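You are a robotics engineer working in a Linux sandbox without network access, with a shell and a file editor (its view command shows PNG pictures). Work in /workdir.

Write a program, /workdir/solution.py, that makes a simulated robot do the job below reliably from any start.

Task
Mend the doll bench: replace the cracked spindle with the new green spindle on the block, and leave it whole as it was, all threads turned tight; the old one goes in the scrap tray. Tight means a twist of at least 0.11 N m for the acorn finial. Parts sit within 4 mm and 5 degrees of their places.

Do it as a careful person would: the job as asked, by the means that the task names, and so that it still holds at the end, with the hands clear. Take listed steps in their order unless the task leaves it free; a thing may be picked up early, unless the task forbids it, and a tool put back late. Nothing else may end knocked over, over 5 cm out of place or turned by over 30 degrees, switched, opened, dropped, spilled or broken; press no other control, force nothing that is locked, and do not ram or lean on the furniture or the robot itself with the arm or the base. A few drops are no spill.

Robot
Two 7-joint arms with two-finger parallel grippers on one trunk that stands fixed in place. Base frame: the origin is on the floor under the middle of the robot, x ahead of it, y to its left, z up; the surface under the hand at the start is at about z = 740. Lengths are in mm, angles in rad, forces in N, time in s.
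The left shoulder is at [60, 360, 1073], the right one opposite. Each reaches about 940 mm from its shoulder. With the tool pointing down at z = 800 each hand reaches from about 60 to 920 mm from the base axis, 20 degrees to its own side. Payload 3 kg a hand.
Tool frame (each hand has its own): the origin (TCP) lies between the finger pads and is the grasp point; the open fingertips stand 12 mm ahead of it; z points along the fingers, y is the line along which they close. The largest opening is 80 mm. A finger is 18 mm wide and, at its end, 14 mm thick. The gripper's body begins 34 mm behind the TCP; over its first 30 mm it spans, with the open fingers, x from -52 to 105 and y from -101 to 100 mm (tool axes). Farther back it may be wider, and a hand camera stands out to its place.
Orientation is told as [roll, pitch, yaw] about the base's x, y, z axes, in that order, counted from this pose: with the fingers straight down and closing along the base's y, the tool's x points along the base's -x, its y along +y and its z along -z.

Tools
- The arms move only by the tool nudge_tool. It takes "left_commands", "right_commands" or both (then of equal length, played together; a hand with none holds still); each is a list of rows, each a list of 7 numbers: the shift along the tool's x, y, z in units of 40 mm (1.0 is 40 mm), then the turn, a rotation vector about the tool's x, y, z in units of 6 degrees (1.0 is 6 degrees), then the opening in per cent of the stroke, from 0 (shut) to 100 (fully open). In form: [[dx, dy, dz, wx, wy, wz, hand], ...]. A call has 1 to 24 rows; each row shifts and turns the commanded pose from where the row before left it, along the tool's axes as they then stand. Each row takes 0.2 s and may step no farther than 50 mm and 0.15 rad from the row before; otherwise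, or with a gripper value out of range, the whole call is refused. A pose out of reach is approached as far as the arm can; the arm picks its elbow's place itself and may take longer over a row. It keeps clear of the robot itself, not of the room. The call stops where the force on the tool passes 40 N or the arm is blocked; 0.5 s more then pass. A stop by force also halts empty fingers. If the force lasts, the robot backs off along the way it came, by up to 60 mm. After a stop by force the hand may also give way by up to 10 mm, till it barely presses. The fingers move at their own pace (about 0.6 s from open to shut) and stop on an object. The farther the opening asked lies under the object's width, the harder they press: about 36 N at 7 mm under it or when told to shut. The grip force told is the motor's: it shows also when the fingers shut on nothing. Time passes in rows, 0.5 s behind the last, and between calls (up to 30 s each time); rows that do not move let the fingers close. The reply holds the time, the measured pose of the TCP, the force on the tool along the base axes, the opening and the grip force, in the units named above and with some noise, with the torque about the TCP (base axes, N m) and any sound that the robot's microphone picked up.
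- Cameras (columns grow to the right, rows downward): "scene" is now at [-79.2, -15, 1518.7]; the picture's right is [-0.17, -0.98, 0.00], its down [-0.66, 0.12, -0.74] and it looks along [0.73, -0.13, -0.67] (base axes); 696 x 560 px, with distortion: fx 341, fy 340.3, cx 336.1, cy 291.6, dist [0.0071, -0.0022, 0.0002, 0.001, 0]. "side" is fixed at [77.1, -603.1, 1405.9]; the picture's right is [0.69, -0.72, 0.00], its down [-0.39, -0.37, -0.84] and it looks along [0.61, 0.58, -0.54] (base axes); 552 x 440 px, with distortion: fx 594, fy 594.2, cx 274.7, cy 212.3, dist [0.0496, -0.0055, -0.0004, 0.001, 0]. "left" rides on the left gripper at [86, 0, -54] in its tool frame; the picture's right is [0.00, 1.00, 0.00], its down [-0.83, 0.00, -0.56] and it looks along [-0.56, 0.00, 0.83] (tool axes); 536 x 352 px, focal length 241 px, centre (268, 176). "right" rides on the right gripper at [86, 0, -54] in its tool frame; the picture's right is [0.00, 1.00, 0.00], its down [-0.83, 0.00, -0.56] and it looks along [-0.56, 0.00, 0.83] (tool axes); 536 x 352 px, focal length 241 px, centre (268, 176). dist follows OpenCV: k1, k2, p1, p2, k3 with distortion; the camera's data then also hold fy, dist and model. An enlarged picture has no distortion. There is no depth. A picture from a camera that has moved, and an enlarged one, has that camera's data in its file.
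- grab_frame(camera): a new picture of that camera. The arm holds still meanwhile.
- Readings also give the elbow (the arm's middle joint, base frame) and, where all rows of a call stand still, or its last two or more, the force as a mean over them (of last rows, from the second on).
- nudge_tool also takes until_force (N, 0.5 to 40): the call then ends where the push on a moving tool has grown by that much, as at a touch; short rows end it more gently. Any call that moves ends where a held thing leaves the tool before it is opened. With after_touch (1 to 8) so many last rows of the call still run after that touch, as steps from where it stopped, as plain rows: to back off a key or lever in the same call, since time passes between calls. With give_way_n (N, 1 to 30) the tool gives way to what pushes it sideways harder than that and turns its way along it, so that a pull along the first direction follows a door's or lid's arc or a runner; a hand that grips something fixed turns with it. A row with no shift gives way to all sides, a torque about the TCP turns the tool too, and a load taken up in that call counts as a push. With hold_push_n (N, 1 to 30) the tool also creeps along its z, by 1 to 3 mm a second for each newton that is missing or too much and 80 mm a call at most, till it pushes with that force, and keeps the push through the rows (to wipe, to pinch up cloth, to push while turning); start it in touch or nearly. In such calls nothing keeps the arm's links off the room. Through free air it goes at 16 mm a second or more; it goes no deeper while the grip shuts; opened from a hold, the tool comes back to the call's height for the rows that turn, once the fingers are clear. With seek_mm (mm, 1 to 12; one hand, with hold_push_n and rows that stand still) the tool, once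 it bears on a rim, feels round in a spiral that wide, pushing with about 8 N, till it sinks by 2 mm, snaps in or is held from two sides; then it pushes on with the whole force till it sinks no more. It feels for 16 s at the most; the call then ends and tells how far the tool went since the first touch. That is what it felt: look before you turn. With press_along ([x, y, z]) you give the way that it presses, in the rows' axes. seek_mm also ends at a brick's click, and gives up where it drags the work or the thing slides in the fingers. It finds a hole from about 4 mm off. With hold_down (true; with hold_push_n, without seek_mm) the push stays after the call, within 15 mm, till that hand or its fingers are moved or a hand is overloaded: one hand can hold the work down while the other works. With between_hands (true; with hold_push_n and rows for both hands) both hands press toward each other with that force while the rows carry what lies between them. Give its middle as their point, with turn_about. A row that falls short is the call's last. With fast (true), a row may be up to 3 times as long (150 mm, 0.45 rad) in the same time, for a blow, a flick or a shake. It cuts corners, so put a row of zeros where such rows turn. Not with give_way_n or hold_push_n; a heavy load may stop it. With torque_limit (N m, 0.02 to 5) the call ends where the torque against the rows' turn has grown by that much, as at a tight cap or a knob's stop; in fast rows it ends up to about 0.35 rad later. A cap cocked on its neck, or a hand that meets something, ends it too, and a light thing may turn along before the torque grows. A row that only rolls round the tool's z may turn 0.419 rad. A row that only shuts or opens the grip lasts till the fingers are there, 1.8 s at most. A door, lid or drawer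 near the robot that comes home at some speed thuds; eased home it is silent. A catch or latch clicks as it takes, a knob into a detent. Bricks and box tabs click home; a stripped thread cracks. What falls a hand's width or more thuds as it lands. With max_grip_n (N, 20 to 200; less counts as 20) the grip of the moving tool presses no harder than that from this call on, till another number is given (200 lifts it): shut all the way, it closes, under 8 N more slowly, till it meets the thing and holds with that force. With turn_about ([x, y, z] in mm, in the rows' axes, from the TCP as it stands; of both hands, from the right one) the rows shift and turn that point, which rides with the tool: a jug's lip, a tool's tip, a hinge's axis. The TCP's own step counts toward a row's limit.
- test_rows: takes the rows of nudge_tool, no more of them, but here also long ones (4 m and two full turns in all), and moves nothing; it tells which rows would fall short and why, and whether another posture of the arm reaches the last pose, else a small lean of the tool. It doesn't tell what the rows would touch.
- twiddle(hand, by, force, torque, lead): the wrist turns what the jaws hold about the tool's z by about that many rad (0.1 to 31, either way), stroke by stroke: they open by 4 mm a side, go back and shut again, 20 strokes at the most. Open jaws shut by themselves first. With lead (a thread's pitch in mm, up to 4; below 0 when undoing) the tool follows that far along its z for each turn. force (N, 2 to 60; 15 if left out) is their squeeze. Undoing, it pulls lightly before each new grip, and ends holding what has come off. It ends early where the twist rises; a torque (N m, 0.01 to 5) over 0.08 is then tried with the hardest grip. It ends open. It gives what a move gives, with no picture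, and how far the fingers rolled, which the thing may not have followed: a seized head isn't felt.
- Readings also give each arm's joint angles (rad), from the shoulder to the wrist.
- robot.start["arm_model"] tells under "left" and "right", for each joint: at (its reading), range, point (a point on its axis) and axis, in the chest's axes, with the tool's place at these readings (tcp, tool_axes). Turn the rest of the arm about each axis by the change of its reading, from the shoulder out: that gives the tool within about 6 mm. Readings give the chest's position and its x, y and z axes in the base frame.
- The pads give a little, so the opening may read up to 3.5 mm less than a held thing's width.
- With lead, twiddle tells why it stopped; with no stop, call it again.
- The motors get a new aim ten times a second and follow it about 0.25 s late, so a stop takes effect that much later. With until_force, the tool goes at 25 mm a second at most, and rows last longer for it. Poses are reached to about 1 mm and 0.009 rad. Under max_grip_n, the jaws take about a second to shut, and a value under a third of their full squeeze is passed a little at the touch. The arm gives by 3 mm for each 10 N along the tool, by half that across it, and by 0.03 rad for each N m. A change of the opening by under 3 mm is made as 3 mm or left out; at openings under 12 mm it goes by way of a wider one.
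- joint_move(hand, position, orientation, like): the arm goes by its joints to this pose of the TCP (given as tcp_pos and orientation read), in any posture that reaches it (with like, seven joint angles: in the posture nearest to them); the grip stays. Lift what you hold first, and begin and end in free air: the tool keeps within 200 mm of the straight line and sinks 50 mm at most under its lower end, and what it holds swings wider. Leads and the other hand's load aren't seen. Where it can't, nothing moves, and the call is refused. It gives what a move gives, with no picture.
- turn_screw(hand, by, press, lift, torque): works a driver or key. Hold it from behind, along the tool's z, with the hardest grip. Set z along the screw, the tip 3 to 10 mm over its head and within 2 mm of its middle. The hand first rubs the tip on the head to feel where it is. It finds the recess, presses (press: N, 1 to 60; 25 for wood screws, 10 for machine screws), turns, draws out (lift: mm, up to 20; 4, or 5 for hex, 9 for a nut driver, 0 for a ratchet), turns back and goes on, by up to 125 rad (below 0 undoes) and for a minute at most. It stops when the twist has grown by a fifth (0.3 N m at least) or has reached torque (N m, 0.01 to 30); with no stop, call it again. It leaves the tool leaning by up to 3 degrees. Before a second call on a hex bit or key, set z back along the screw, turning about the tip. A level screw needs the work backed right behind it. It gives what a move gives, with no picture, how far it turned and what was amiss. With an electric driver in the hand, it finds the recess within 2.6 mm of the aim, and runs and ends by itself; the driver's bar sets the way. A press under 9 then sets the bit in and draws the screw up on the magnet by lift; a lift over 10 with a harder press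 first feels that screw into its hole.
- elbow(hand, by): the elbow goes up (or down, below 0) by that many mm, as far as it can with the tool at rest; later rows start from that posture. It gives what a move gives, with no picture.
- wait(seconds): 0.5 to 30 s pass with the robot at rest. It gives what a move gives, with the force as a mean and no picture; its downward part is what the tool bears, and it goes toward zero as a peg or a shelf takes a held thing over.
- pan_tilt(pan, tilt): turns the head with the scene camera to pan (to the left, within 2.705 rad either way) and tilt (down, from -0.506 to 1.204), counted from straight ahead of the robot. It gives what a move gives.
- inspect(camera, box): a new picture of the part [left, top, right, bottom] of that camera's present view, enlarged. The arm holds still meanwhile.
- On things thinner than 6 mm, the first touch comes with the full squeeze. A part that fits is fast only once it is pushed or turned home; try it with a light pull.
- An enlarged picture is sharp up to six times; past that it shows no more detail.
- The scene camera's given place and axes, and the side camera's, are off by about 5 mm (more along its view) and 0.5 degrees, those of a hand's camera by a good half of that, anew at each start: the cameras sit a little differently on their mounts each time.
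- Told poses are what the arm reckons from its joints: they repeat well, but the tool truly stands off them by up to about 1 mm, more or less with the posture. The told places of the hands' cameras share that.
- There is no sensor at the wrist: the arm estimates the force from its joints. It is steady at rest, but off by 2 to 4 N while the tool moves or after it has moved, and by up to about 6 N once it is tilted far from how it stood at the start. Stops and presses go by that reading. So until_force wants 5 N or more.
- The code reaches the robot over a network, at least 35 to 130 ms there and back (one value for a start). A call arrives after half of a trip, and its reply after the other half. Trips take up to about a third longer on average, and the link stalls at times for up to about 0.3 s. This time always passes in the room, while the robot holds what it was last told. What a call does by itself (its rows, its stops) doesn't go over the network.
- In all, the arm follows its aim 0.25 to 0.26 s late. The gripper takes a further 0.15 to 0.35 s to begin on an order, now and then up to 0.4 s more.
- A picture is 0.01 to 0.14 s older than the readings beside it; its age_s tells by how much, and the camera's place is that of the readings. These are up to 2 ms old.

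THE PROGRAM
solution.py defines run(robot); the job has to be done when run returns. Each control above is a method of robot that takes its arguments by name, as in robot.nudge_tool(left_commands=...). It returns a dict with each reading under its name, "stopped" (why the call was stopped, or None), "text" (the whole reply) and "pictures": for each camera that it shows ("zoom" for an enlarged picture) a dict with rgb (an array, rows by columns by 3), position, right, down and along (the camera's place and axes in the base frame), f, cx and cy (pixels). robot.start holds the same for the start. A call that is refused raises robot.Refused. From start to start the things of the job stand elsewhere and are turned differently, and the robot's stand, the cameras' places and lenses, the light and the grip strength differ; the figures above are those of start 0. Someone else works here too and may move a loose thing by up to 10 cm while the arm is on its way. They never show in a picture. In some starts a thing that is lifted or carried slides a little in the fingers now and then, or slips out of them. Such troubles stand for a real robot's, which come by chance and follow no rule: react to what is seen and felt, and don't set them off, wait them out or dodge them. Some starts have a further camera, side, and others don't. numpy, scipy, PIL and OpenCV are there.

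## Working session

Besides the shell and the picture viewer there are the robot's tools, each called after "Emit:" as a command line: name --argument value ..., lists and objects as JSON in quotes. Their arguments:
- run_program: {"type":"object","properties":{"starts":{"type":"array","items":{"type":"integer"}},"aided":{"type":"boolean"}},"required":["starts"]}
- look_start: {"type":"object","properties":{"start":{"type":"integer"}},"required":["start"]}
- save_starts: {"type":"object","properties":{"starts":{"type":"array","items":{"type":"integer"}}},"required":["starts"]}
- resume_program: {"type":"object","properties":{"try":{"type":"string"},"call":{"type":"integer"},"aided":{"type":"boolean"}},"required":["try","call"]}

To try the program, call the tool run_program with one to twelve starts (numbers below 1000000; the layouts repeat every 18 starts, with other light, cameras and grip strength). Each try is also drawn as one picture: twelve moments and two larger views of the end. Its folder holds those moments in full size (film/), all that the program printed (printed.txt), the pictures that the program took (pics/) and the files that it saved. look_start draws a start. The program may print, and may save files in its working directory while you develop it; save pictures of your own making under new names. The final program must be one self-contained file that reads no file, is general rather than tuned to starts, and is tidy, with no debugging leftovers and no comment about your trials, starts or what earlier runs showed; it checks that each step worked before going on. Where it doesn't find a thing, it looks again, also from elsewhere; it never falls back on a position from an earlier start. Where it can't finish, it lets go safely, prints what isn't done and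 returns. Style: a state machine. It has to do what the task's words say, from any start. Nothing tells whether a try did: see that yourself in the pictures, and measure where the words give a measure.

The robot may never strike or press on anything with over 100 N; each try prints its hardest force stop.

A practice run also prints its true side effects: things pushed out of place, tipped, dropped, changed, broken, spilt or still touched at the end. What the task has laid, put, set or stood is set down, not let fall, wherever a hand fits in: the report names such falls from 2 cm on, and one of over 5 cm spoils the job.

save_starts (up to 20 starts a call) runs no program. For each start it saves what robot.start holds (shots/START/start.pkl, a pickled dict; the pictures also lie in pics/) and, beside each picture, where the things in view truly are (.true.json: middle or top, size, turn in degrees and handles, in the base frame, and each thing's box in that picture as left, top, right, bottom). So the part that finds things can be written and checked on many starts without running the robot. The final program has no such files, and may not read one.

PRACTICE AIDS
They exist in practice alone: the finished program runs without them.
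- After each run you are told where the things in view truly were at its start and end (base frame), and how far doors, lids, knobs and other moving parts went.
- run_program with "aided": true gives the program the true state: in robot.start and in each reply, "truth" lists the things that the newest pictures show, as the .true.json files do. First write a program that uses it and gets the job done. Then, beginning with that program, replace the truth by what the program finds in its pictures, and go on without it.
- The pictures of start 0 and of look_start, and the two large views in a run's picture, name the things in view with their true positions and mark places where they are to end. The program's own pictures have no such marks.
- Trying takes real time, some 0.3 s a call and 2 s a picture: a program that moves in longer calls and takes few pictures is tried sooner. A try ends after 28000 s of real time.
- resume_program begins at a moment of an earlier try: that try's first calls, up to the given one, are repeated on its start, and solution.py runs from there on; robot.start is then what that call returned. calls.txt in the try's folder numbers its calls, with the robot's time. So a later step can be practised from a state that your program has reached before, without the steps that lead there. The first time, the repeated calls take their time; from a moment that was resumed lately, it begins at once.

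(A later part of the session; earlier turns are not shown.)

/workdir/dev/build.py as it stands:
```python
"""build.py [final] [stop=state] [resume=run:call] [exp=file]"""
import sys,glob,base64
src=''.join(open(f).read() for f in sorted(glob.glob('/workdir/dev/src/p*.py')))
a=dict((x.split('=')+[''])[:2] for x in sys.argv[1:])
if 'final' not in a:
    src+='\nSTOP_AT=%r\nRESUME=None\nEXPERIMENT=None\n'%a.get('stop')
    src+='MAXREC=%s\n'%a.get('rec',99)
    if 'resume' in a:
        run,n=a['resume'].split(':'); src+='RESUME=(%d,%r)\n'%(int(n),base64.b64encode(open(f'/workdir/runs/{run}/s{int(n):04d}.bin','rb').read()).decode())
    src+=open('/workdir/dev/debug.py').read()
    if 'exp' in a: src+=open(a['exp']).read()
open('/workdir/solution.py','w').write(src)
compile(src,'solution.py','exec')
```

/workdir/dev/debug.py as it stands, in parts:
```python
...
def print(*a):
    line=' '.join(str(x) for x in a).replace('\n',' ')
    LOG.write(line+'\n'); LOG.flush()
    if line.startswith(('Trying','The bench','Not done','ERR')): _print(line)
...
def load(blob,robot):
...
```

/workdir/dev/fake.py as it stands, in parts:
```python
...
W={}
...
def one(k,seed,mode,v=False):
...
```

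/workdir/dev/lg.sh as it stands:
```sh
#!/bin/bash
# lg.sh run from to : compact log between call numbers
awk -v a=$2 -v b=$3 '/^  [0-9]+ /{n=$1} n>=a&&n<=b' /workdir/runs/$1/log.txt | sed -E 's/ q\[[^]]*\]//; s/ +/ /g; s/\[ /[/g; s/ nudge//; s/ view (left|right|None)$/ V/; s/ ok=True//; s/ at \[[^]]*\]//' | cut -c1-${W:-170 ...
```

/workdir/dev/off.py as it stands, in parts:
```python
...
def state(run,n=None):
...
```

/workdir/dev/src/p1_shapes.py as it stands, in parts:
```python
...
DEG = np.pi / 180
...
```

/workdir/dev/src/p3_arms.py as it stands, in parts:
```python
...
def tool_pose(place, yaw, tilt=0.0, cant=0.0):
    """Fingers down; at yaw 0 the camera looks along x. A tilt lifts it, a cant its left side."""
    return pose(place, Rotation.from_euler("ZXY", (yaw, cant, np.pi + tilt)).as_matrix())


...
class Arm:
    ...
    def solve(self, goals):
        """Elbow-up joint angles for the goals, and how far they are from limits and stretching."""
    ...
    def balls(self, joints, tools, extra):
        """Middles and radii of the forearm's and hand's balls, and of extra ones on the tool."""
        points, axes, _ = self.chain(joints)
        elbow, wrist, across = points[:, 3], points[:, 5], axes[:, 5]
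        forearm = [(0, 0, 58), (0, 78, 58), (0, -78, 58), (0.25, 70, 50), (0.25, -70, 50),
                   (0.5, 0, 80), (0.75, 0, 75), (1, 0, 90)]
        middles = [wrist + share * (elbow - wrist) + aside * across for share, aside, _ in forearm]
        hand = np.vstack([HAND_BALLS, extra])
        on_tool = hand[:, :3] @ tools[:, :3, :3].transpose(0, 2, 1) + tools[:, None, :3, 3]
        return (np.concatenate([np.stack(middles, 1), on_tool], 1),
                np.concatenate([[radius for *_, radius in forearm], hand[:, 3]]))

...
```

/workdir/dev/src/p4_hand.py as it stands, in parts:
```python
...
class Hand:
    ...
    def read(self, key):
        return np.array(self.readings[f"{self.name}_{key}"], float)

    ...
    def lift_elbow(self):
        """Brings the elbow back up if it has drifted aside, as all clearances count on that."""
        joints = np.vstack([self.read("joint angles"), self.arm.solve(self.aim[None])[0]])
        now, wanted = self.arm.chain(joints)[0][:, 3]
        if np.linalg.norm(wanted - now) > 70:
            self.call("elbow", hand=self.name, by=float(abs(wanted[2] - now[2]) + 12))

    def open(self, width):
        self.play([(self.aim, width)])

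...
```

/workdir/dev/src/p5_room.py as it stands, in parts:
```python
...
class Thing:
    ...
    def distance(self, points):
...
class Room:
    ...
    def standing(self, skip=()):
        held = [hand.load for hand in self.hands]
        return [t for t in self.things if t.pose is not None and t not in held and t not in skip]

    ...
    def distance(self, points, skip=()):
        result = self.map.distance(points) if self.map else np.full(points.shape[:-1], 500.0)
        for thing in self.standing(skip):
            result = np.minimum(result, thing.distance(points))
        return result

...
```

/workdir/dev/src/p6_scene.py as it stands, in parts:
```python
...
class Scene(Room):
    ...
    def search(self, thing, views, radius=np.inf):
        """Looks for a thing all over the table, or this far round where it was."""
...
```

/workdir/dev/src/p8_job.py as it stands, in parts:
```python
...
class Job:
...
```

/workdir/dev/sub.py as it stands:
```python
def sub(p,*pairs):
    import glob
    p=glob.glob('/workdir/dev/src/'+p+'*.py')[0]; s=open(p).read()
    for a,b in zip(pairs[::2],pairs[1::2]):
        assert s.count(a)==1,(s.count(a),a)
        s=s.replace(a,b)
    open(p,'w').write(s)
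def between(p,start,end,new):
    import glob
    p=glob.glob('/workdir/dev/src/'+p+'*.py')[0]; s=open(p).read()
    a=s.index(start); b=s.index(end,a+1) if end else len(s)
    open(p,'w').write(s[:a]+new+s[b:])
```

View /workdir/runs/065_start2068/film.png

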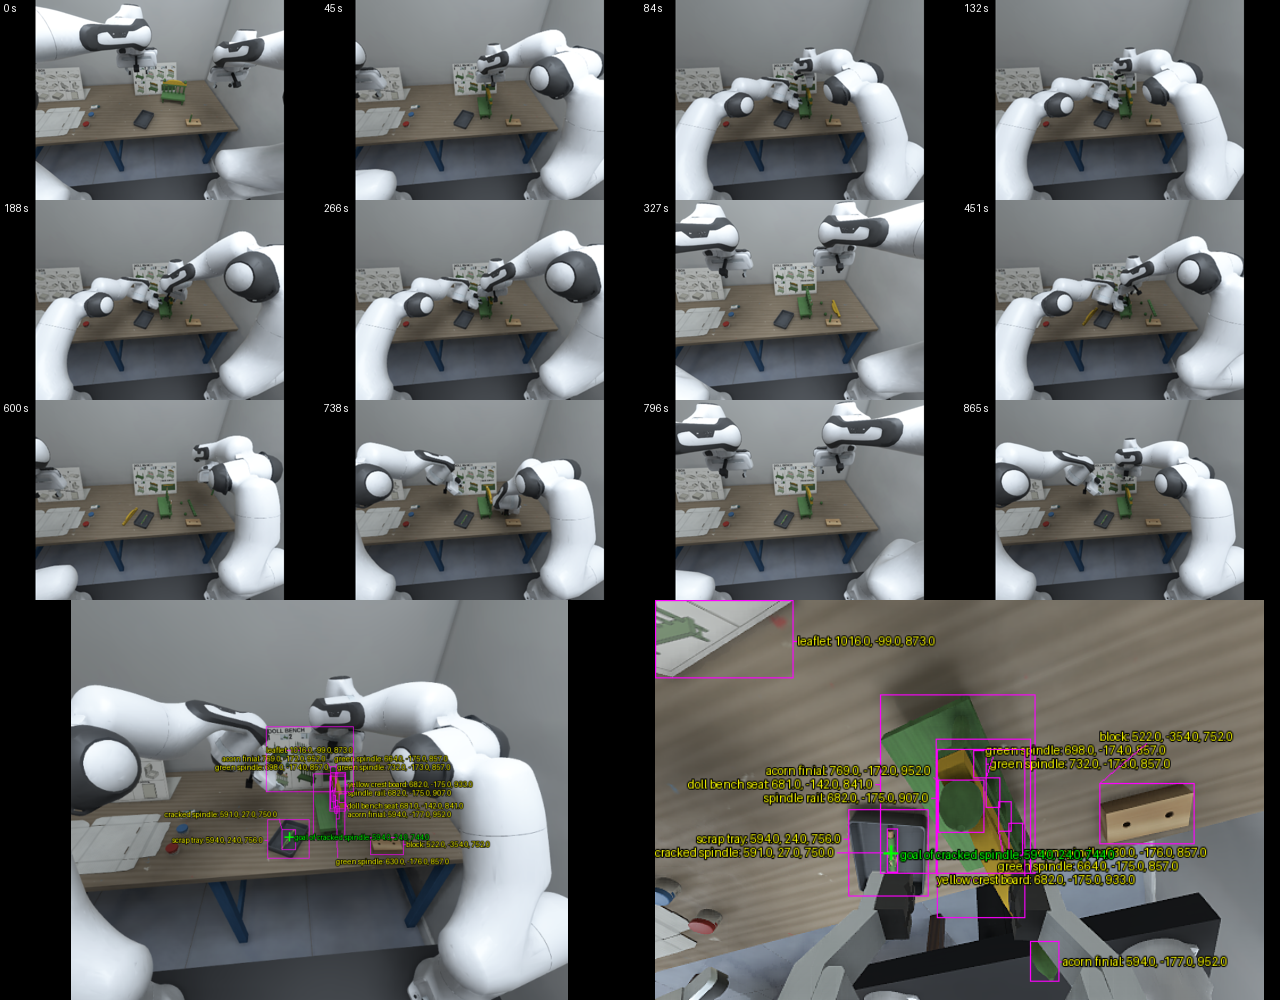

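```bash
cd /workdir && W=230 dev/lg.sh 065_start2068 454 510 | grep -v 'track\|view' | cut -c1-230
```

```text
 454 r t757 n6 [593.2,-181.5,1012.8] e[-0.4,0.6,-0.0] y26.2 t-0.2 F[0.2,-2.4,0.3] Tz-0.13 w37.6 g0.0 
== check_fit after call 454 t=757.3 cpu=20
 455 V
 456 V
 misfit finial 0.4 [0. 0.05 -0.19] -0.4
== build after call 456 t=757.3 cpu=20
 457 r t761 n13 [760.1,-320.0,818.5] e[0.2,-0.3,0.5] y29.6 t-0.0 F[-0.2,-1.8,1.5] Tz-0.03 w40.4 g0.1 
 458 V
 459 r t763 n7 [768.2,-320.4,773.7] e[7.6,-1.6,17.7] y29.1 t-1.3 F[-0.9,-1.4,-0.3] Tz0.21 w40.4 g0.0 stopped in row 7 (right hand): the arm was blocked (forearm on something outside); the commanded pose is now the measured one ['t
Trying to fit the new spindle, the rail, the crest board and the finials: the right hand was stopped: stopped in row 7 (right hand): the arm was blocked (forearm on something outside); the commanded pose is now the measured one.
== recover after call 459 t=763.0 cpu=20
 460 r t764 n1 [767.5,-321.4,772.1] e[-0.7,-1.0,-1.6] y29.1 t-0.9 F[0.0,-1.0,2.1] Tz0.16 w48.4 g0.0 ['the right forearm leant on something,up to 8 N','hardest press of base,trunk or arm so far: 44 N']
 461 r t766 n7 [767.7,-320.5,822.2] e[-0.5,-0.1,-1.5] y29.1 t-0.9 F[-0.2,-1.3,0.9] Tz0.09 w48.4 g0.0 ['hardest press of base,trunk or arm so far: 44 N']
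 462 l t767 n1 [676.2,35.8,990.6] e[0.0,0.0,0.0] y-88.8 t-42.0 F[0.2,0.3,-0.8] Tz-0.46 w79.6 g0.0 ['hardest press of base,trunk or arm so far: 44 N']
 463 l t768 n6 [676.2,35.9,1040.3] e[0.0,0.1,-0.3] y-88.8 t-42.0 F[0.6,0.3,-0.7] Tz-0.39 w79.6 g0.0 ['hardest press of base,trunk or arm so far: 44 N']
 464 l t773 n18 [519.8,250.7,1199.5] e[-0.2,0.7,-0.5] y0.3 t-0.3 F[1.3,-0.2,-0.8] Tz-0.2 w79.6 g0.1 ['hardest press of base,trunk or arm so far: 44 N']
 465 r t777 n20 [522.3,-251.1,1199.4] e[2.3,-1.1,-0.6] y0.3 t0.4 F[-0.4,-2.3,0.1] Tz0.14 w80.0 g0.0 ['hardest press of base,trunk or arm so far: 44 N']
 466 r t778 n2 [520.4,-250.0,1200.6] e[0.4,0.0,0.6] y-0.2 t-0.2 F[-0.1,-0.7,2.4] Tz0.05 w80.0 g0.1 ['hardest press of base,trunk or arm so far: 44 N']
 467 V
 468 V
 469 V
== build after call 469 t=778.3 cpu=21
 470 r t783 n18 [760.1,-320.2,818.3] e[-0.2,-0.1,0.3] y-0.2 t-0.2 F[-0.8,-1.4,2.2] Tz0.08 w40.0 g0.1 ['hardest press of base,trunk or arm so far: 44 N']
 471 V
 472 r t785 n7 [767.6,-320.5,773.0] e[7.2,-1.4,17.0] y-0.7 t-1.3 F[0.3,-0.8,1.0] Tz0.05 w40.0 g0.1 stopped in row 7 (right hand): the arm was blocked (forearm on something outside); the commanded pose is now the measured one ['the
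Trying to fit the new spindle, the rail, the crest board and the finials: the right hand was stopped: stopped in row 7 (right hand): the arm was blocked (forearm on something outside); the commanded pose is now the measured one.
== recover after call 472 t=785.3 cpu=21
 473 r t786 n1 [766.7,-321.4,772.1] e[-0.9,-0.9,-0.9] y-0.8 t-1.3 F[-0.4,-0.7,1.1] Tz0.01 w48.0 g0.0 ['the right forearm leant on something,up to 8 N','hardest press of base,trunk or arm so far: 44 N']
 474 r t788 n7 [766.7,-320.9,821.9] e[-0.9,-0.4,-1.1] y-0.7 t-1.3 F[-0.7,-1.3,0.4] Tz0.11 w48.0 g0.2 ['the right forearm leant on something,up to 5 N','hardest press of base,trunk or arm so far: 44 N']
 475 l t789 n1 [519.7,250.3,1199.7] e[0.1,0.0,0.0] y0.1 t-0.2 F[-0.4,0.1,-1.1] Tz-0.34 w79.6 g0.0 ['hardest press of base,trunk or arm so far: 44 N']
 476 l t790 n2 [519.7,250.3,1199.7] e[-0.3,0.3,-0.3] y0.1 t-0.2 F[-0.3,0.1,-1.2] Tz-0.33 w79.6 g0.1 ['hardest press of base,trunk or arm so far: 44 N']
 477 r t795 n20 [519.1,-249.1,1199.3] e[-0.9,0.9,-0.7] y-0.2 t-0.1 F[-0.9,-1.3,0.7] Tz-0.04 w80.0 g0.0 ['hardest press of base,trunk or arm so far: 44 N']
 478 r t796 n2 [520.3,-250.3,1199.3] e[0.3,-0.3,-0.7] y0.4 t0.4 F[-0.7,-2.1,0.3] Tz-0.06 w80.0 g0.1 ['hardest press of base,trunk or arm so far: 44 N']
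 479 V
 480 V
 481 V
== build after call 481 t=795.6 cpu=22
 482 r t800 n18 [759.9,-318.6,816.6] e[-0.6,1.6,-1.4] y0.3 t0.4 F[-0.9,-1.2,1.6] Tz0.07 w40.0 g0.0 ['hardest press of base,trunk or arm so far: 44 N']
 483 r t802 n2 [759.9,-319.8,818.0] e[-0.6,0.4,0.0] y-0.2 t-0.2 F[-0.3,-1.7,1.4] Tz0.08 w40.0 g0.0 ['hardest press of base,trunk or arm so far: 44 N']
 484 V
 485 r t804 n7 [767.9,-322.4,771.3] e[7.6,-3.3,15.3] y-0.5 t-1.3 F[-0.9,-2.0,0.4] Tz0.09 w40.0 g0.1 stopped in row 7 (right hand): the arm was blocked (forearm on something outside); the commanded pose is now the measured one ['th
Trying to fit the new spindle, the rail, the crest board and the finials: the right hand was stopped: stopped in row 7 (right hand): the arm was blocked (forearm on something outside); the commanded pose is now the measured one.
== recover after call 485 t=803.6 cpu=22
 486 r t805 n1 [767.1,-321.6,771.8] e[-0.8,0.8,0.5] y-0.5 t-1.3 F[-0.8,-1.8,1.3] Tz0.1 w48.0 g0.1 ['hardest press of base,trunk or arm so far: 44 N']
 487 r t807 n7 [767.0,-322.3,821.4] e[-0.9,0.1,0.1] y-0.5 t-1.3 F[0.6,-0.1,2.2] Tz-0.13 w48.0 g0.0 ['hardest press of base,trunk or arm so far: 44 N']
 488 l t808 n1 [520.1,250.0,1199.9] e[0.1,0.0,0.0] y0.1 t-0.3 F[0.8,-0.5,-1.5] Tz-0.35 w79.6 g0.0 ['hardest press of base,trunk or arm so far: 44 N']
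 489 l t808 n2 [520.1,250.0,1199.9] e[0.1,0.0,-0.1] y0.1 t-0.3 F[0.8,-0.4,-1.5] Tz-0.34 w79.6 g0.1 ['hardest press of base,trunk or arm so far: 44 N']
 490 r t813 n21 [520.4,-250.3,1200.8] e[0.4,-0.3,0.8] y0.1 t0.0 F[0.4,-0.5,0.9] Tz0.02 w80.0 g0.0 ['hardest press of base,trunk or arm so far: 44 N']
 491 V
 492 V
 493 V
== build after call 493 t=813.3 cpu=22
 494 r t818 n18 [758.7,-320.4,818.0] e[-1.0,-0.1,0.0] y0.1 t-0.0 F[-0.6,-1.1,0.4] Tz0.15 w40.0 g0.0 ['hardest press of base,trunk or arm so far: 44 N']
 495 V
 496 r t820 n7 [765.3,-320.4,771.5] e[4.9,-1.5,15.5] y-0.5 t-0.9 F[-1.3,-0.9,0.7] Tz0.07 w40.0 g0.0 stopped in row 7 (right hand): the arm was blocked (forearm on something outside); the commanded pose is now the measured one ['th
Trying to fit the new spindle, the rail, the crest board and the finials: the right hand was stopped: stopped in row 7 (right hand): the arm was blocked (forearm on something outside); the commanded pose is now the measured one.
== recover after call 496 t=820.4 cpu=23
 497 r t821 n1 [765.1,-320.8,771.6] e[-0.2,-0.4,0.1] y-0.6 t-0.9 F[0.1,-1.9,1.8] Tz0.07 w48.0 g0.1 ['hardest press of base,trunk or arm so far: 44 N']
 498 r t823 n7 [765.6,-320.4,821.4] e[0.3,0.0,-0.1] y-0.6 t-0.9 F[0.1,-1.5,1.1] Tz-0.03 w48.0 g0.1 ['hardest press of base,trunk or arm so far: 44 N']
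 499 l t824 n1 [520.1,250.0,1199.9] e[0.0,0.0,0.0] y0.1 t-0.3 F[0.6,0.3,-1.2] Tz-0.27 w79.6 g0.0 ['hardest press of base,trunk or arm so far: 44 N']
 500 l t825 n2 [520.1,250.0,1199.9] e[0.1,0.0,-0.1] y0.1 t-0.2 F[0.5,0.3,-1.3] Tz-0.27 w79.6 g0.0 ['hardest press of base,trunk or arm so far: 44 N']
 501 r t830 n21 [520.3,-250.1,1199.6] e[0.3,-0.1,-0.4] y-0.1 t-0.1 F[0.9,-1.5,0.4] Tz0.03 w80.0 g0.0 ['hardest press of base,trunk or arm so far: 44 N']
 502 V
 503 V
 504 V
== build after call 504 t=829.9 cpu=23
 505 r t835 n18 [758.1,-320.3,817.2] e[-0.4,-0.2,-0.8] y0.1 t0.1 F[-0.4,-1.6,1.2] Tz0.01 w40.0 g0.1 ['hardest press of base,trunk or arm so far: 44 N']
 506 V
 507 r t837 n7 [759.6,-320.1,755.3] e[-0.5,-0.9,-0.7] y0.0 t0.1 F[-0.4,-1.7,1.9] Tz0.17 w40.0 g0.1 ['hardest press of base,trunk or arm so far: 44 N']
 508 r t838 n2 [759.6,-320.0,755.6] e[-0.5,-0.8,-0.4] y0.0 t0.1 F[-0.8,-1.6,1.7] Tz0.15 w22.8 g29.6 ['hardest press of base,trunk or arm so far: 44 N']
 509 r t840 n7 [759.8,-320.1,780.7] e[-0.3,-0.9,-0.3] y0.0 t0.1 F[0.5,-1.3,0.0] Tz-0.19 w22.8 g30.0 ['hardest press of base,trunk or arm so far: 44 N']
 510 l t842 n5 [556.3,200.0,1150.5] e[-0.1,-0.5,-0.1] y-30.9 t-0.1 F[-0.6,-0.1,0.4] Tz-0.3 w79.6 g0.0 ['hardest press of base,trunk or arm so far: 44 N']
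```

```bash
cd /workdir && sed -n '/^class TableMap/,$p' dev/src/p2_vision.py
```

```text
class TableMap:
    """Where the table is bare, and how far any point is from unknown things on it or from walls."""

    CELL = 10.0
    CORNER = np.array([250.0, -850.0, TABLE_Z])
    SHAPE = (100, 170, 40)
    STEEPEST, TALLEST = 2.7, 280.0      # of what is taken to rise behind the bare table

    def __init__(self, views, known):
        cells = np.stack([*np.indices(self.SHAPE[:2]), np.zeros(self.SHAPE[:2])], -1)
        cells = cells * self.CELL + self.CORNER
        seen, bare, covered = np.zeros((3,) + self.SHAPE[:2])
        for view in views:
            pixels = view.project(cells)
            taken = view.taken_by(known)
            open_to_view = view.lookup(~taken & ~view.masked, pixels, False)
            seen += open_to_view
            bare += open_to_view & view.lookup(view.wood, pixels, False)
            covered += view.lookup(taken, pixels, False)
        top = np.where(seen > 0, bare > 0.4 * seen, covered > 0)
        top |= ndimage.binary_closing(top, np.ones((3, 3))) & (covered > 0)
        blobs, count = ndimage.label(~top)
        top |= (np.bincount(blobs.ravel(), minlength=count + 1) < 10)[blobs]
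        blobs, _ = ndimage.label(ndimage.binary_opening(top, np.ones((3, 3))))
        self.top = blobs == 1 + np.bincount(blobs.ravel(), minlength=2)[1:].argmax()
        self.spots = cells[self.top][:, :2]
        self.walls = self.spots[:, 1].min() - 5, self.spots[:, 1].max() + 5
        self.shore = ndimage.distance_transform_edt(self.top) * self.CELL

        rows = np.arange(self.SHAPE[0])[:, None]
        front = np.median(self.top.argmax(0)[self.top.any(0)])
        last_bare = np.maximum.accumulate(np.where(self.top, rows, front + 3), axis=0)
        self.heights = np.clip((rows - last_bare) * self.CELL * self.STEEPEST, 0, self.TALLEST)
        empty = np.arange(self.SHAPE[2]) * self.CELL >= self.heights[..., None]
        self.distances = (ndimage.distance_transform_edt(empty) - 0.5) * self.CELL

    def index(self, points):
        return np.moveaxis((np.asarray(points) - self.CORNER) / self.CELL, -1, 0)

    def inland(self, points):
        """How far these points lie within the bare table."""
        return ndimage.map_coordinates(self.shore, self.index(points)[:2], order=1)

    def distance(self, points):
        cells, y = self.index(points), points[..., 1]
        things = ndimage.map_coordinates(self.distances, cells, order=1, mode="nearest")
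        return np.minimum.reduce([things, y - self.walls[0], self.walls[1] - y])
```

```bash
cd /workdir && grep -E '^  (457|459|472|496|507) ' runs/065_start2068/log.txt | cut -c1-700; cat > /tmp/a.py <<'E'
exec(open('/workdir/dev/off.py').read())
np.set_printoptions(suppress=True,precision=1,linewidth=200)
job=state('065_start2068',456); sc=job.scene; h=job.worker
for n in (459,472,496,507):
    l=[l for l in open('/workdir/runs/065_start2068/log.txt') if l.startswith(f'  {n} ')][0]
    q=np.array(json.loads(re.search(r' q(\[.*?\])',l).group(1))); p=json.loads(re.search(r' n\d+ (\[.*?\])',l).group(1)); y=float(re.search(r' y(\S+)',l).group(1))
    P=tool_pose(p,y*DEG)
    for name,qq in(('true',q[None]),('model',h.arm.solve(P[None])[0])):
        m,r=h.balls(qq,P[None],40)
        out=sorted((round(float((t.distance(m[0])-r).min())),t.name,int((t.distance(m[0])-r).argmin())) for t in sc.standing())[:4]
        print(n,name,np.round(qq[0],2).tolist(),out, m[0][:8:7].tolist() and m[0][[0,7]].round().tolist())
E
python3 /tmp/a.py
```

```text
  457 nudge r t761 n13 [760.1,-320.0,818.5] e[0.2,-0.3,0.5] y29.6 t-0.0 F[-0.2,-1.8,1.5] Tz-0.03 w40.4 g0.1 q[0.34,0.83,-0.34,1.55,0.34,0.82,-0.65]  
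  459 nudge r t763 n7 [768.2,-320.4,773.7] e[7.6,-1.6,17.7] y29.1 t-1.3 F[-0.9,-1.4,-0.3] Tz0.21 w40.4 g0.0 q[0.31,0.92,-0.3,1.51,0.36,0.74,-0.65] stopped in row 7 (right hand): the arm was blocked (forearm on something outside); the commanded pose is now the measured one ['the right forearm leant on something,up to 44 N','hardest press of base,trunk or arm so far: 44 N']
  472 nudge r t785 n7 [767.6,-320.5,773.0] e[7.2,-1.4,17.0] y-0.7 t-1.3 F[0.3,-0.8,1.0] Tz0.05 w40.0 g0.1 q[0.32,0.93,-0.32,1.5,0.39,0.75,-0.15] stopped in row 7 (right hand): the arm was blocked (forearm on something outside); the commanded pose is now the measured one ['the right forearm leant on something,up to 42 N','hardest press of base,trunk or arm so far: 44 N']
  496 nudge r t820 n7 [765.3,-320.4,771.5] e[4.9,-1.5,15.5] y-0.5 t-0.9 F[-1.3,-0.9,0.7] Tz0.07 w40.0 g0.0 q[0.34,0.93,-0.35,1.51,0.41,0.76,-0.16] stopped in row 7 (right hand): the arm was blocked (forearm on something outside); the commanded pose is now the measured one ['the right forearm leant on something,up to 37 N','hardest press of base,trunk or arm so far: 44 N']
  507 nudge r t837 n7 [759.6,-320.1,755.3] e[-0.5,-0.9,-0.7] y0.0 t0.1 F[-0.4,-1.7,1.9] Tz0.17 w40.0 g0.1 q[0.35,0.96,-0.35,1.5,0.42,0.75,-0.17]  ['hardest press of base,trunk or arm so far: 44 N']
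459 true [0.31, 0.92, -0.3, 1.51, 0.36, 0.74, -0.65] [(-9, 'crest board', 1), (0, 'finial', 39), (18, 'rail', 1), (25, 'spindle', 1)] [[675.0, -306.0, 978.0], [352.0, -292.0, 1202.0]]
459 model [0.06, 0.9, 0.0, 1.49, -0.0, 0.75, -0.45] [(0, 'finial', 39), (8, 'crest board', 1), (30, 'rail', 1), (31, 'finial', 1)] [[680.0, -325.0, 981.0], [358.0, -343.0, 1205.0]]
472 true [0.32, 0.93, -0.32, 1.5, 0.39, 0.75, -0.15] [(-7, 'crest board', 1), (5, 'finial', 41), (19, 'rail', 1), (25, 'bench', 20)] [[677.0, -308.0, 977.0], [353.0, -290.0, 1199.0]]
472 model [0.06, 0.9, 0.0, 1.49, -0.0, 0.75, 0.07] [(5, 'finial', 41), (8, 'crest board', 1), (25, 'bench', 20), (29, 'rail', 1)] [[680.0, -325.0, 980.0], [358.0, -343.0, 1205.0]]
496 true [0.34, 0.93, -0.35, 1.51, 0.41, 0.76, -0.16] [(-5, 'crest board', 1), (5, 'finial', 41), (20, 'rail', 1), (25, 'bench', 20)] [[675.0, -310.0, 978.0], [352.0, -287.0, 1200.0]]
496 model [0.06, 0.9, 0.0, 1.5, -0.0, 0.74, 0.07] [(5, 'finial', 41), (7, 'crest board', 1), (25, 'bench', 20), (28, 'finial', 1)] [[677.0, -325.0, 978.0], [358.0, -343.0, 1206.0]]
507 true [0.35, 0.96, -0.35, 1.5, 0.42, 0.75, -0.17] [(-17, 'crest board', 1), (4, 'rail', 1), (6, 'finial', 41), (11, 'spindle', 1)] [[674.0, -304.0, 963.0], [355.0, -283.0, 1191.0]]
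507 model [0.06, 0.91, 0.0, 1.52, -0.0, 0.71, 0.06] [(2, 'crest board', 1), (6, 'finial', 41), (16, 'rail', 1), (23, 'bench', 20)] [[672.0, -325.0, 962.0], [360.0, -343.0, 1201.0]]
```

```bash
cd /workdir && cat > /tmp/a.py <<'E'
import re,glob,json,numpy as np
for f in sorted(glob.glob('runs/0[456][1458]_*/log.txt')):
    qs={'l':[],'r':[]}; el=[]; prev={}
    for l in open(f):
        m=re.match(r'  (\d+) (\w+) ([lr]) t\d+ n\d+ (\[.*?\]).* t(\S+) F.* q(\[.*?\])',l)
        if not m: continue
        q=json.loads(m[6]); p=json.loads(m[4])
        if m[2]=='elbow': el.append((m[3],prev[m[3]],q[2]))
        prev[m[3]]=q[2]
        if p[2]<790: qs[m[3]].append(q[2])
    if len(qs['r'])>10: print(f[5:18],'r low q3 min/max',min(qs['r']),max(qs['r']),el[:8])
E
python3 /tmp/a.py; grep -E '^  [0-9]+ (nudge|elbow) r' runs/065_start2068/log.txt | sed -E 's/ e\[.*\] y/ y/; s/ F.* q\[/ q[/' | awk 'NR%4==0' | cut -c1-110 | sed -n 8,60p
```

```text
041_start1016 r low q3 min/max -0.07 0.86 []
041_start1017 r low q3 min/max -0.48 0.08 []
041_start1018 r low q3 min/max -0.13 0.45 []
041_start1019 r low q3 min/max -0.2 0.12 []
041_start1020 r low q3 min/max -0.18 0.12 []
045_start1021 r low q3 min/max -0.32 0.16 []
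045_start1022 r low q3 min/max -0.2 0.55 []
045_start1023 r low q3 min/max -0.07 0.23 []
045_start1024 r low q3 min/max -0.26 0.12 []
051_start1025 r low q3 min/max -0.28 0.35 []
051_start1026 r low q3 min/max -0.2 0.02 []
051_start1027 r low q3 min/max -0.15 0.14 [('r', 0.69, 0.48), ('r', 0.95, 0.69)]
051_start1028 r low q3 min/max -0.32 0.04 [('r', -0.46, -0.18)]
054_start1026 r low q3 min/max -0.3 0.58 [('l', -0.3, -0.22), ('l', 0.74, 0.3), ('r', 0.58, 0.17), ('r', 0.87, 0.44), ('l', 0.68, 0.48)]
058_start1026 r low q3 min/max -0.2 0.05 [('r', -0.33, -0.16)]
064_start1029 r low q3 min/max -0.15 0.64 [('r', 0.53, 0.26)]
064_start1039 r low q3 min/max -0.24 0.36 [('r', -0.38, -0.16), ('l', 0.72, 0.26), ('r', -0.77, -0.24), ('r', 0.73, 0.35), ('l', -0.4, -0.19)]
064_start2000 r low q3 min/max -0.17 0.22 []
064_start2068 r low q3 min/max -0.69 0.36 [('l', -0.27, -0.18), ('r', 0.46, 0.2), ('r', -0.67, -0.48), ('l', 0.68, 0.47), ('l', 0.73, 0.44), ('l', 0.7, 0.23)]
065_start2068 r low q3 min/max -0.36 0.51 [('l', 0.83, 0.3), ('r', 0.58, 0.22), ('r', 0.69, 0.33), ('r', -0.38, -0.17)]
  211 nudge r t428 n10 [681.3,-179.1,963.3] y0.6 t-0.4 q[0.01,0.42,0.3,1.8,-0.16,0.94,0.37]  
  216 nudge r t436 n4 [700.7,-399.8,754.2] y0.1 t-0.2 q[-0.21,0.78,0.14,1.8,-0.19,0.57,0.06]  
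  227 nudge r t451 n2 [663.8,-179.1,941.3] y30.8 t-0.1 q[-0.04,0.42,0.35,1.88,-0.18,0.88,-0.13]  
  232 nudge r t456 n2 [663.4,-178.9,879.2] y30.9 t-0.1 q[-0.01,0.52,0.32,1.9,-0.22,0.76,-0.1]  
  237 nudge r t466 n8 [662.4,-178.8,1036.3] y30.8 t-0.0 q[-0.05,0.3,0.38,1.79,-0.12,1.08,-0.17]  
  253 nudge r t490 n5 [607.6,20.3,902.8] y-208.2 t26.9 q[0.24,0.56,0.49,1.84,-0.99,0.85,-1.31]  
  258 nudge r t497 n13 [579.7,33.3,772.9] y-208.8 t14.0 q[0.21,0.83,0.51,1.78,-0.98,0.72,-1.3]  
  264 nudge r t505 n17 [522.8,-327.6,889.1] y-204.4 t-0.1 q[-0.05,0.08,0.12,2.52,-0.01,0.54,-2.64]  
  269 nudge r t512 n7 [523.2,-324.7,853.5] y-204.4 t0.1 q[-0.05,0.17,0.12,2.52,-0.05,0.45,-2.6]  
  279 nudge r t527 n6 [523.2,-324.9,1040.7] y-204.4 t0.3 q[-0.04,-0.22,0.12,2.4,0.03,0.96,-2.66]  
  305 nudge r t563 n5 [568.0,-328.4,945.7] y-94.0 t-0.1 q[-0.44,0.08,0.5,2.34,-0.06,0.74,1.74]  
  309 elbow r t568 n0 [592.6,-367.2,817.7] y-96.1 t45.0 q[-0.52,0.52,0.33,2.16,0.9,0.83,0.72]  
  315 nudge r t574 n7 [592.6,-366.2,785.4] y-96.1 t45.0 q[-0.51,0.6,0.32,2.13,0.91,0.79,0.68]  
  319 nudge r t581 n5 [593.8,-371.3,1152.4] y-80.6 t44.9 q[-0.53,0.08,0.26,1.83,0.68,1.61,1.04]  
  323 nudge r t587 n5 [592.7,-403.3,1153.3] y46.6 t45.5 q[-0.37,0.35,0.61,1.48,-0.64,2.04,-0.63]  
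  327 nudge r t593 n5 [591.5,-435.4,1153.2] y-186.6 t45.0 q[0.12,-0.36,-0.29,2.54,-0.27,0.16,-2.97]  
  331 nudge r t600 n5 [590.5,-459.7,1036.9] y-180.3 t-46.8 q[0.15,0.6,-0.4,1.35,0.02,2.03,-3.41]  
  336 nudge r t605 n4 [590.4,-460.8,814.5] y-180.3 t-46.9 q[0.12,0.88,-0.35,1.47,0.11,1.64,-3.39]  
  342 nudge r t612 n7 [580.8,-462.1,816.8] y-180.3 t0.0 q[0.16,0.43,-0.32,2.28,0.28,0.48,-3.52]  
  351 nudge r t627 n9 [662.0,-219.4,1046.5] y-209.4 t-0.0 q[0.44,0.24,-0.23,1.83,0.06,1.08,-2.44]  
  358 nudge r t633 n3 [662.5,-177.9,895.4] y-209.4 t-0.0 q[0.48,0.47,-0.2,1.91,0.13,0.78,-2.42]  
  362 nudge r t637 n3 [662.6,-178.1,884.5] y-209.4 t0.1 q[0.48,0.49,-0.19,1.91,0.13,0.75,-2.42]  
  366 nudge r t643 n6 [661.6,-178.1,924.8] y-209.5 t0.1 q[0.47,0.42,-0.19,1.9,0.1,0.83,-2.4]  
  373 nudge r t652 n7 [698.4,-399.0,754.6] y-180.1 t0.2 q[0.11,0.78,-0.17,1.82,0.22,0.56,-3.34]  
  378 nudge r t659 n4 [680.5,-177.4,983.6] y-179.3 t0.4 q[0.42,0.38,-0.15,1.78,0.06,0.97,-2.91]  
  384 nudge r t665 n12 [679.8,-179.2,938.1] y-179.0 t0.2 q[0.4,0.44,-0.13,1.82,0.08,0.88,-2.92]  
  389 nudge r t669 n2 [679.8,-179.0,924.7] y-178.9 t0.2 q[0.4,0.46,-0.13,1.83,0.08,0.86,-2.92]  
  393 nudge r t674 n1 [680.2,-179.0,914.5] y-178.9 t0.2 q[0.4,0.48,-0.13,1.83,0.08,0.83,-2.92]  
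  405 nudge r t689 n7 [640.2,138.0,760.3] y-210.1 t-0.1 q[0.78,1.14,-0.11,1.08,0.12,0.94,-1.96]  
  409 nudge r t700 n8 [400.8,-429.6,1181.8] y0.0 t-0.0 q[0.32,-0.74,-0.39,2.4,-0.26,1.44,0.06]  
  418 nudge r t716 n2 [681.9,-218.2,988.2] y-179.0 t-0.1 q[0.41,0.36,-0.21,1.81,0.09,0.98,-2.99]  
  425 nudge r t721 n2 [682.1,-180.6,963.2] y-179.1 t0.4 q[0.47,0.41,-0.21,1.8,0.1,0.93,-2.94]  
  430 nudge r t727 n2 [682.0,-179.8,932.7] y-179.0 t-0.1 q[0.46,0.46,-0.2,1.81,0.12,0.88,-2.95]  
  436 nudge r t735 n11 [619.4,-320.8,816.2] y-199.8 t-0.0 q[0.32,0.48,-0.23,2.17,0.22,0.52,-2.88]  
  441 nudge r t741 n7 [619.9,-317.8,780.5] y-200.2 t0.1 q[0.33,0.56,-0.23,2.15,0.27,0.46,-2.9]  
  446 nudge r t750 n2 [594.2,-180.3,966.7] y26.2 t-0.1 q[0.68,0.18,-0.37,2.14,0.08,0.83,-0.19]  
  452 nudge r t755 n2 [594.2,-181.4,952.8] y26.2 t-0.1 q[0.68,0.21,-0.36,2.15,0.1,0.8,-0.2]  
  459 nudge r t763 n7 [768.2,-320.4,773.7] y29.1 t-1.3 q[0.31,0.92,-0.3,1.51,0.36,0.74,-0.65] stopped in row 7
  466 nudge r t778 n2 [520.4,-250.0,1200.6] y-0.2 t-0.2 q[0.62,-0.3,-0.33,2.04,-0.1,1.38,0.32]  ['hardest pres
  474 nudge r t788 n7 [766.7,-320.9,821.9] y-0.7 t-1.3 q[0.34,0.83,-0.34,1.54,0.36,0.81,-0.14]  ['the right fo
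  483 nudge r t802 n2 [759.9,-319.8,818.0] y-0.2 t-0.2 q[0.36,0.83,-0.37,1.55,0.38,0.82,-0.15]  ['hardest pres
  490 nudge r t813 n21 [520.4,-250.3,1200.8] y0.1 t0.0 q[0.64,-0.3,-0.35,2.04,-0.1,1.38,0.32]  ['hardest press
  498 nudge r t823 n7 [765.6,-320.4,821.4] y-0.6 t-0.9 q[0.36,0.84,-0.37,1.54,0.38,0.82,-0.15]  ['hardest pres
  508 nudge r t838 n2 [759.6,-320.0,755.6] y0.0 t0.1 q[0.35,0.96,-0.35,1.5,0.42,0.75,-0.17]  ['hardest press o
  518 nudge r t856 n4 [769.7,-171.9,984.1] y-203.1 t-0.1 q[0.24,0.67,0.02,1.31,-0.01,1.16,-2.47]  ['hardest pr
  524 nudge r t860 n2 [769.9,-172.1,954.2] y-203.1 t-0.1 q[0.24,0.7,0.02,1.34,-0.02,1.1,-2.47]  ['hardest pres
```

```bash
cd /workdir && cat > /tmp/b.py <<'E'
import sys
src=open('/workdir/dev/fake.py').read().split("if __name__=='__main__':")[0]
exec(src)
_take=Job.take
def take(self,hand,part,grasps):
    _take(self,hand,part,grasps)
    if hand.aim[2,3]<800:
        m,r=hand.balls(hand.arm.solve(hand.aim[None])[0],hand.aim[None],40)
        W['rooms'].append((part.name[0],int((self.scene.distance(m[0][:8])-r[:8]).min())))
Job.take=take
_rel=Job.release
def release(self,hand,*a):
    if hand.aim[2,3]<800:
        m,r=hand.balls(hand.arm.solve(hand.aim[None])[0],hand.aim[None],40)
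        W['rooms'].append((hand.load.name[:3].upper(),int((self.scene.distance(m[0][:8])-r[:8]).min())))
    _rel(self,hand,*a)
Job.release=release
for seed in range(int(sys.argv[1]),int(sys.argv[2])):
    W['rooms']=[]
    log,t,g=one(seed%18,seed,'none'); builtins.print(seed,log[-1][:10],len(log),' '.join(f'{a}{b}' for a,b in W['rooms']),flush=True)
E
export OMP_NUM_THREADS=1 OPENBLAS_NUM_THREADS=1; python3 /tmp/b.py 0 9 > /tmp/b1 & python3 /tmp/b.py 9 18 > /tmp/b2; wait; cat /tmp/b1 /tmp/b2
```

```text
0 The bench  1 FIN46 FIN33 CRE66 RAI48 CRA97 r68 c65 f31 f118
1 The bench  1 FIN64 FIN26 CRE53 RAI103 CRA60 r104 c75 f27 f64
2 The bench  1 FIN40 FIN123 CRE53 RAI129 CRA84 r128 c105 f124 f37
3 The bench  1 FIN87 FIN124 CRE73 RAI68 CRA37 r133 c74 f126 f88
4 The bench  1 FIN50 FIN132 CRE41 RAI81 CRA114 r92 c41 f130 f83
5 The bench  1 FIN66 FIN80 CRE75 RAI41 CRA35 r41 c75 f79 f66
6 The bench  1 FIN50 FIN85 CRE56 RAI70 CRA100 r100 c57 f85 f96
7 The bench  1 FIN44 FIN18 CRE48 RAI57 CRA116 r57 c65 f16 f44
8 The bench  1 FIN31 FIN99 CRE23 RAI96 CRA112 r97 c23 f98 f29
9 The bench  1 FIN21 FIN63 CRE53 RAI169 CRA58 r169 c91 f65 f24
10 The bench  1 FIN61 FIN55 CRE81 RAI54 CRA137 r67 c81 f75 f70
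11 The bench  1 FIN16 FIN111 CRE81 RAI90 CRA149 r91 c81 f111 f16
12 The bench  1 FIN35 FIN48 CRE65 RAI34 CRA85 r34 c66 f47 f34
13 The bench  1 FIN61 FIN67 CRE26 RAI44 CRA78 c93 CRA86 r120 c26 f96 f64
14 The bench  1 FIN75 FIN74 CRE131 RAI42 CRA130 r103 c130 f74 f76
15 The bench  1 FIN46 FIN39 CRE56 RAI47 CRA43 c96 CRA103 r106 c95 f39 f141
16 The bench  1 FIN61 FIN63 CRE55 RAI41 CRA22 r41 c53 f63 f101
17 The bench  1 FIN29 FIN48 CRE25 RAI87 CRA142 r87 c25 f63 f33
```

```bash
cd /workdir && python3 - <<'E'
exec(open('dev/sub.py').read())
sub('p3','[(0, 0, 58), (0, 78, 58), (0, -78, 58), (0.25, 70, 50), (0.25, -70, 50),','[(0, 0, 58), (0, 82, 63), (0, -82, 63), (0.25, 74, 53), (0.25, -74, 53),')
sub('p4','np.linalg.norm(wanted - now) > 70','np.linalg.norm(wanted - now) > 45')
E
export OMP_NUM_THREADS=1 OPENBLAS_NUM_THREADS=1; python3 /tmp/b.py 0 9 > /tmp/b1 & python3 /tmp/b.py 9 18 > /tmp/b2; wait; cat /tmp/b1 /tmp/b2; grep -h ' elbow ' runs/06[45]*/log.txt | sed -E 's/ e\[.*\] y/ y/; s/ F.* q\[/ q[/' | cut -c1-260 | head -20
```

```text
0 The bench  1 FIN42 FIN25 CRE57 RAI48 CRA90 r60 c57 f24 f109
1 The bench  1 FIN55 FIN72 CRE49 RAI94 CRA60 r95 c67 f72 f55
2 The bench  1 FIN31 FIN118 CRE48 RAI121 CRA78 r120 c96 f119 f28
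3 The bench  1 FIN78 FIN116 CRE65 RAI61 CRA29 r128 c66 f118 f79
4 The bench  1 FIN44 FIN124 CRE32 RAI76 CRA108 r84 c32 f122 f74
5 The bench  1 FIN58 FIN71 CRE67 RAI32 CRA35 r33 c66 f71 f57
6 The bench  1 FIN44 FIN76 CRE47 RAI63 CRA92 r91 c48 f77 f87
7 The bench  1 FIN37 FIN39 CRE56 RAI21 CRA108 r20 c55 f55 f36
8 The bench  1 FIN22 FIN91 CRE31 RAI93 CRA106 r93 c32 f90 f20
9 The bench  1 FIN26 FIN17 CRE47 RAI151 CRA49 r152 c82 f18 f29
10 The bench  1 FIN54 FIN48 CRE72 RAI51 CRA134 r58 c73 f67 f61
11 The bench  1 FIN25 FIN85 CRE82 RAI30 CRA149 r28 c81 f85 f25
12 The bench  1 FIN26 FIN39 CRE57 RAI25 CRA78 r25 c57 f38 f26
13 The bench  1 FIN52 FIN60 CRE52 RAI39 CRA74 c85 CRA78 r111 c51 f87 f55
14 The bench  1 FIN66 FIN65 CRE124 RAI37 CRA130 r94 c122 f65 f67
15 The bench  1 FIN46 FIN32 CRE51 RAI43 CRA40 c89 CRA95 r97 c86 f32 f136
16 The bench  1 FIN54 FIN54 CRE46 RAI32 CRA27 r32 c45 f54 f92
17 The bench  1 FIN20 FIN71 CRE23 RAI59 CRA137 r65 c24 f74 f25
  258 elbow r t503 n0 [681.9,-188.0,890.5] y-224.7 t0.0 q[0.03,0.52,0.26,1.84,-0.18,0.8,-1.98]  
  19 elbow r t34 n0 [400.6,-374.7,1180.2] y-0.1 t-0.1 q[0.17,-0.71,-0.16,2.43,-0.11,1.41,0.07]  
  33 elbow l t61 n0 [695.9,94.5,944.4] y-99.8 t-64.1 q[-0.05,0.67,0.26,1.64,1.07,1.2,-2.19]  
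  67 elbow r t156 n0 [728.2,-53.2,1011.1] y-79.0 t-0.1 q[0.6,0.68,-0.24,1.25,0.16,1.24,1.73]  
  343 elbow r t651 n0 [730.7,-54.8,1010.2] y-128.4 t0.1 q[0.19,0.7,0.35,1.25,-0.23,1.24,-3.5]  
  420 elbow l t826 n0 [400.5,430.0,1180.1] y0.2 t-0.0 q[0.05,-0.69,-0.19,2.42,-0.13,1.41,-0.07]  
  7 elbow l t12 n0 [400.2,430.2,1179.9] y0.1 t0.0 q[0.03,-0.69,-0.18,2.42,-0.11,1.41,-0.09]  
  272 elbow r t484 n0 [618.5,-318.8,817.6] y-160.2 t-0.0 q[-0.14,0.47,0.2,2.17,-0.17,0.52,-3.3]  
  354 elbow r t596 n0 [520.6,-249.9,1200.1] y-0.1 t-0.1 q[0.79,-0.32,-0.48,2.04,-0.15,1.39,0.36]  
  366 elbow l t607 n0 [667.7,47.0,1002.4] y-89.4 t-34.2 q[-0.04,0.43,0.47,1.82,0.53,0.77,-1.54]  
  417 elbow l t674 n0 [668.5,47.4,1001.8] y-89.3 t-34.5 q[-0.02,0.43,0.44,1.82,0.55,0.78,-1.55]  
  442 elbow l t705 n0 [708.8,-38.9,945.2] y-88.8 t-64.1 q[0.22,0.72,0.23,1.56,1.32,0.89,-2.11]  
  199 elbow l t410 n0 [701.2,-25.6,937.6] y-89.5 t-56.2 q[0.16,0.7,0.3,1.6,1.12,0.8,-2.0]  
  263 elbow r t501 n0 [580.2,33.8,834.8] y-208.9 t14.0 q[0.47,0.62,0.22,1.86,-0.6,0.66,-1.52]  
  309 elbow r t568 n0 [592.6,-367.2,817.7] y-96.1 t45.0 q[-0.52,0.52,0.33,2.16,0.9,0.83,0.72]  
  411 elbow r t702 n0 [399.7,-430.1,1179.3] y0.0 t0.0 q[0.03,-0.69,-0.17,2.42,-0.12,1.4,-0.09]  
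```

```bash
cd /workdir; python3 dev/build.py final && python3 -m pyflakes solution.py 2>&1 | head; wc -l solution.py; cp -r dev/src dev/src_bak_2100
```

```text
python3.13: No module named pyflakes
2324 solution.py
```

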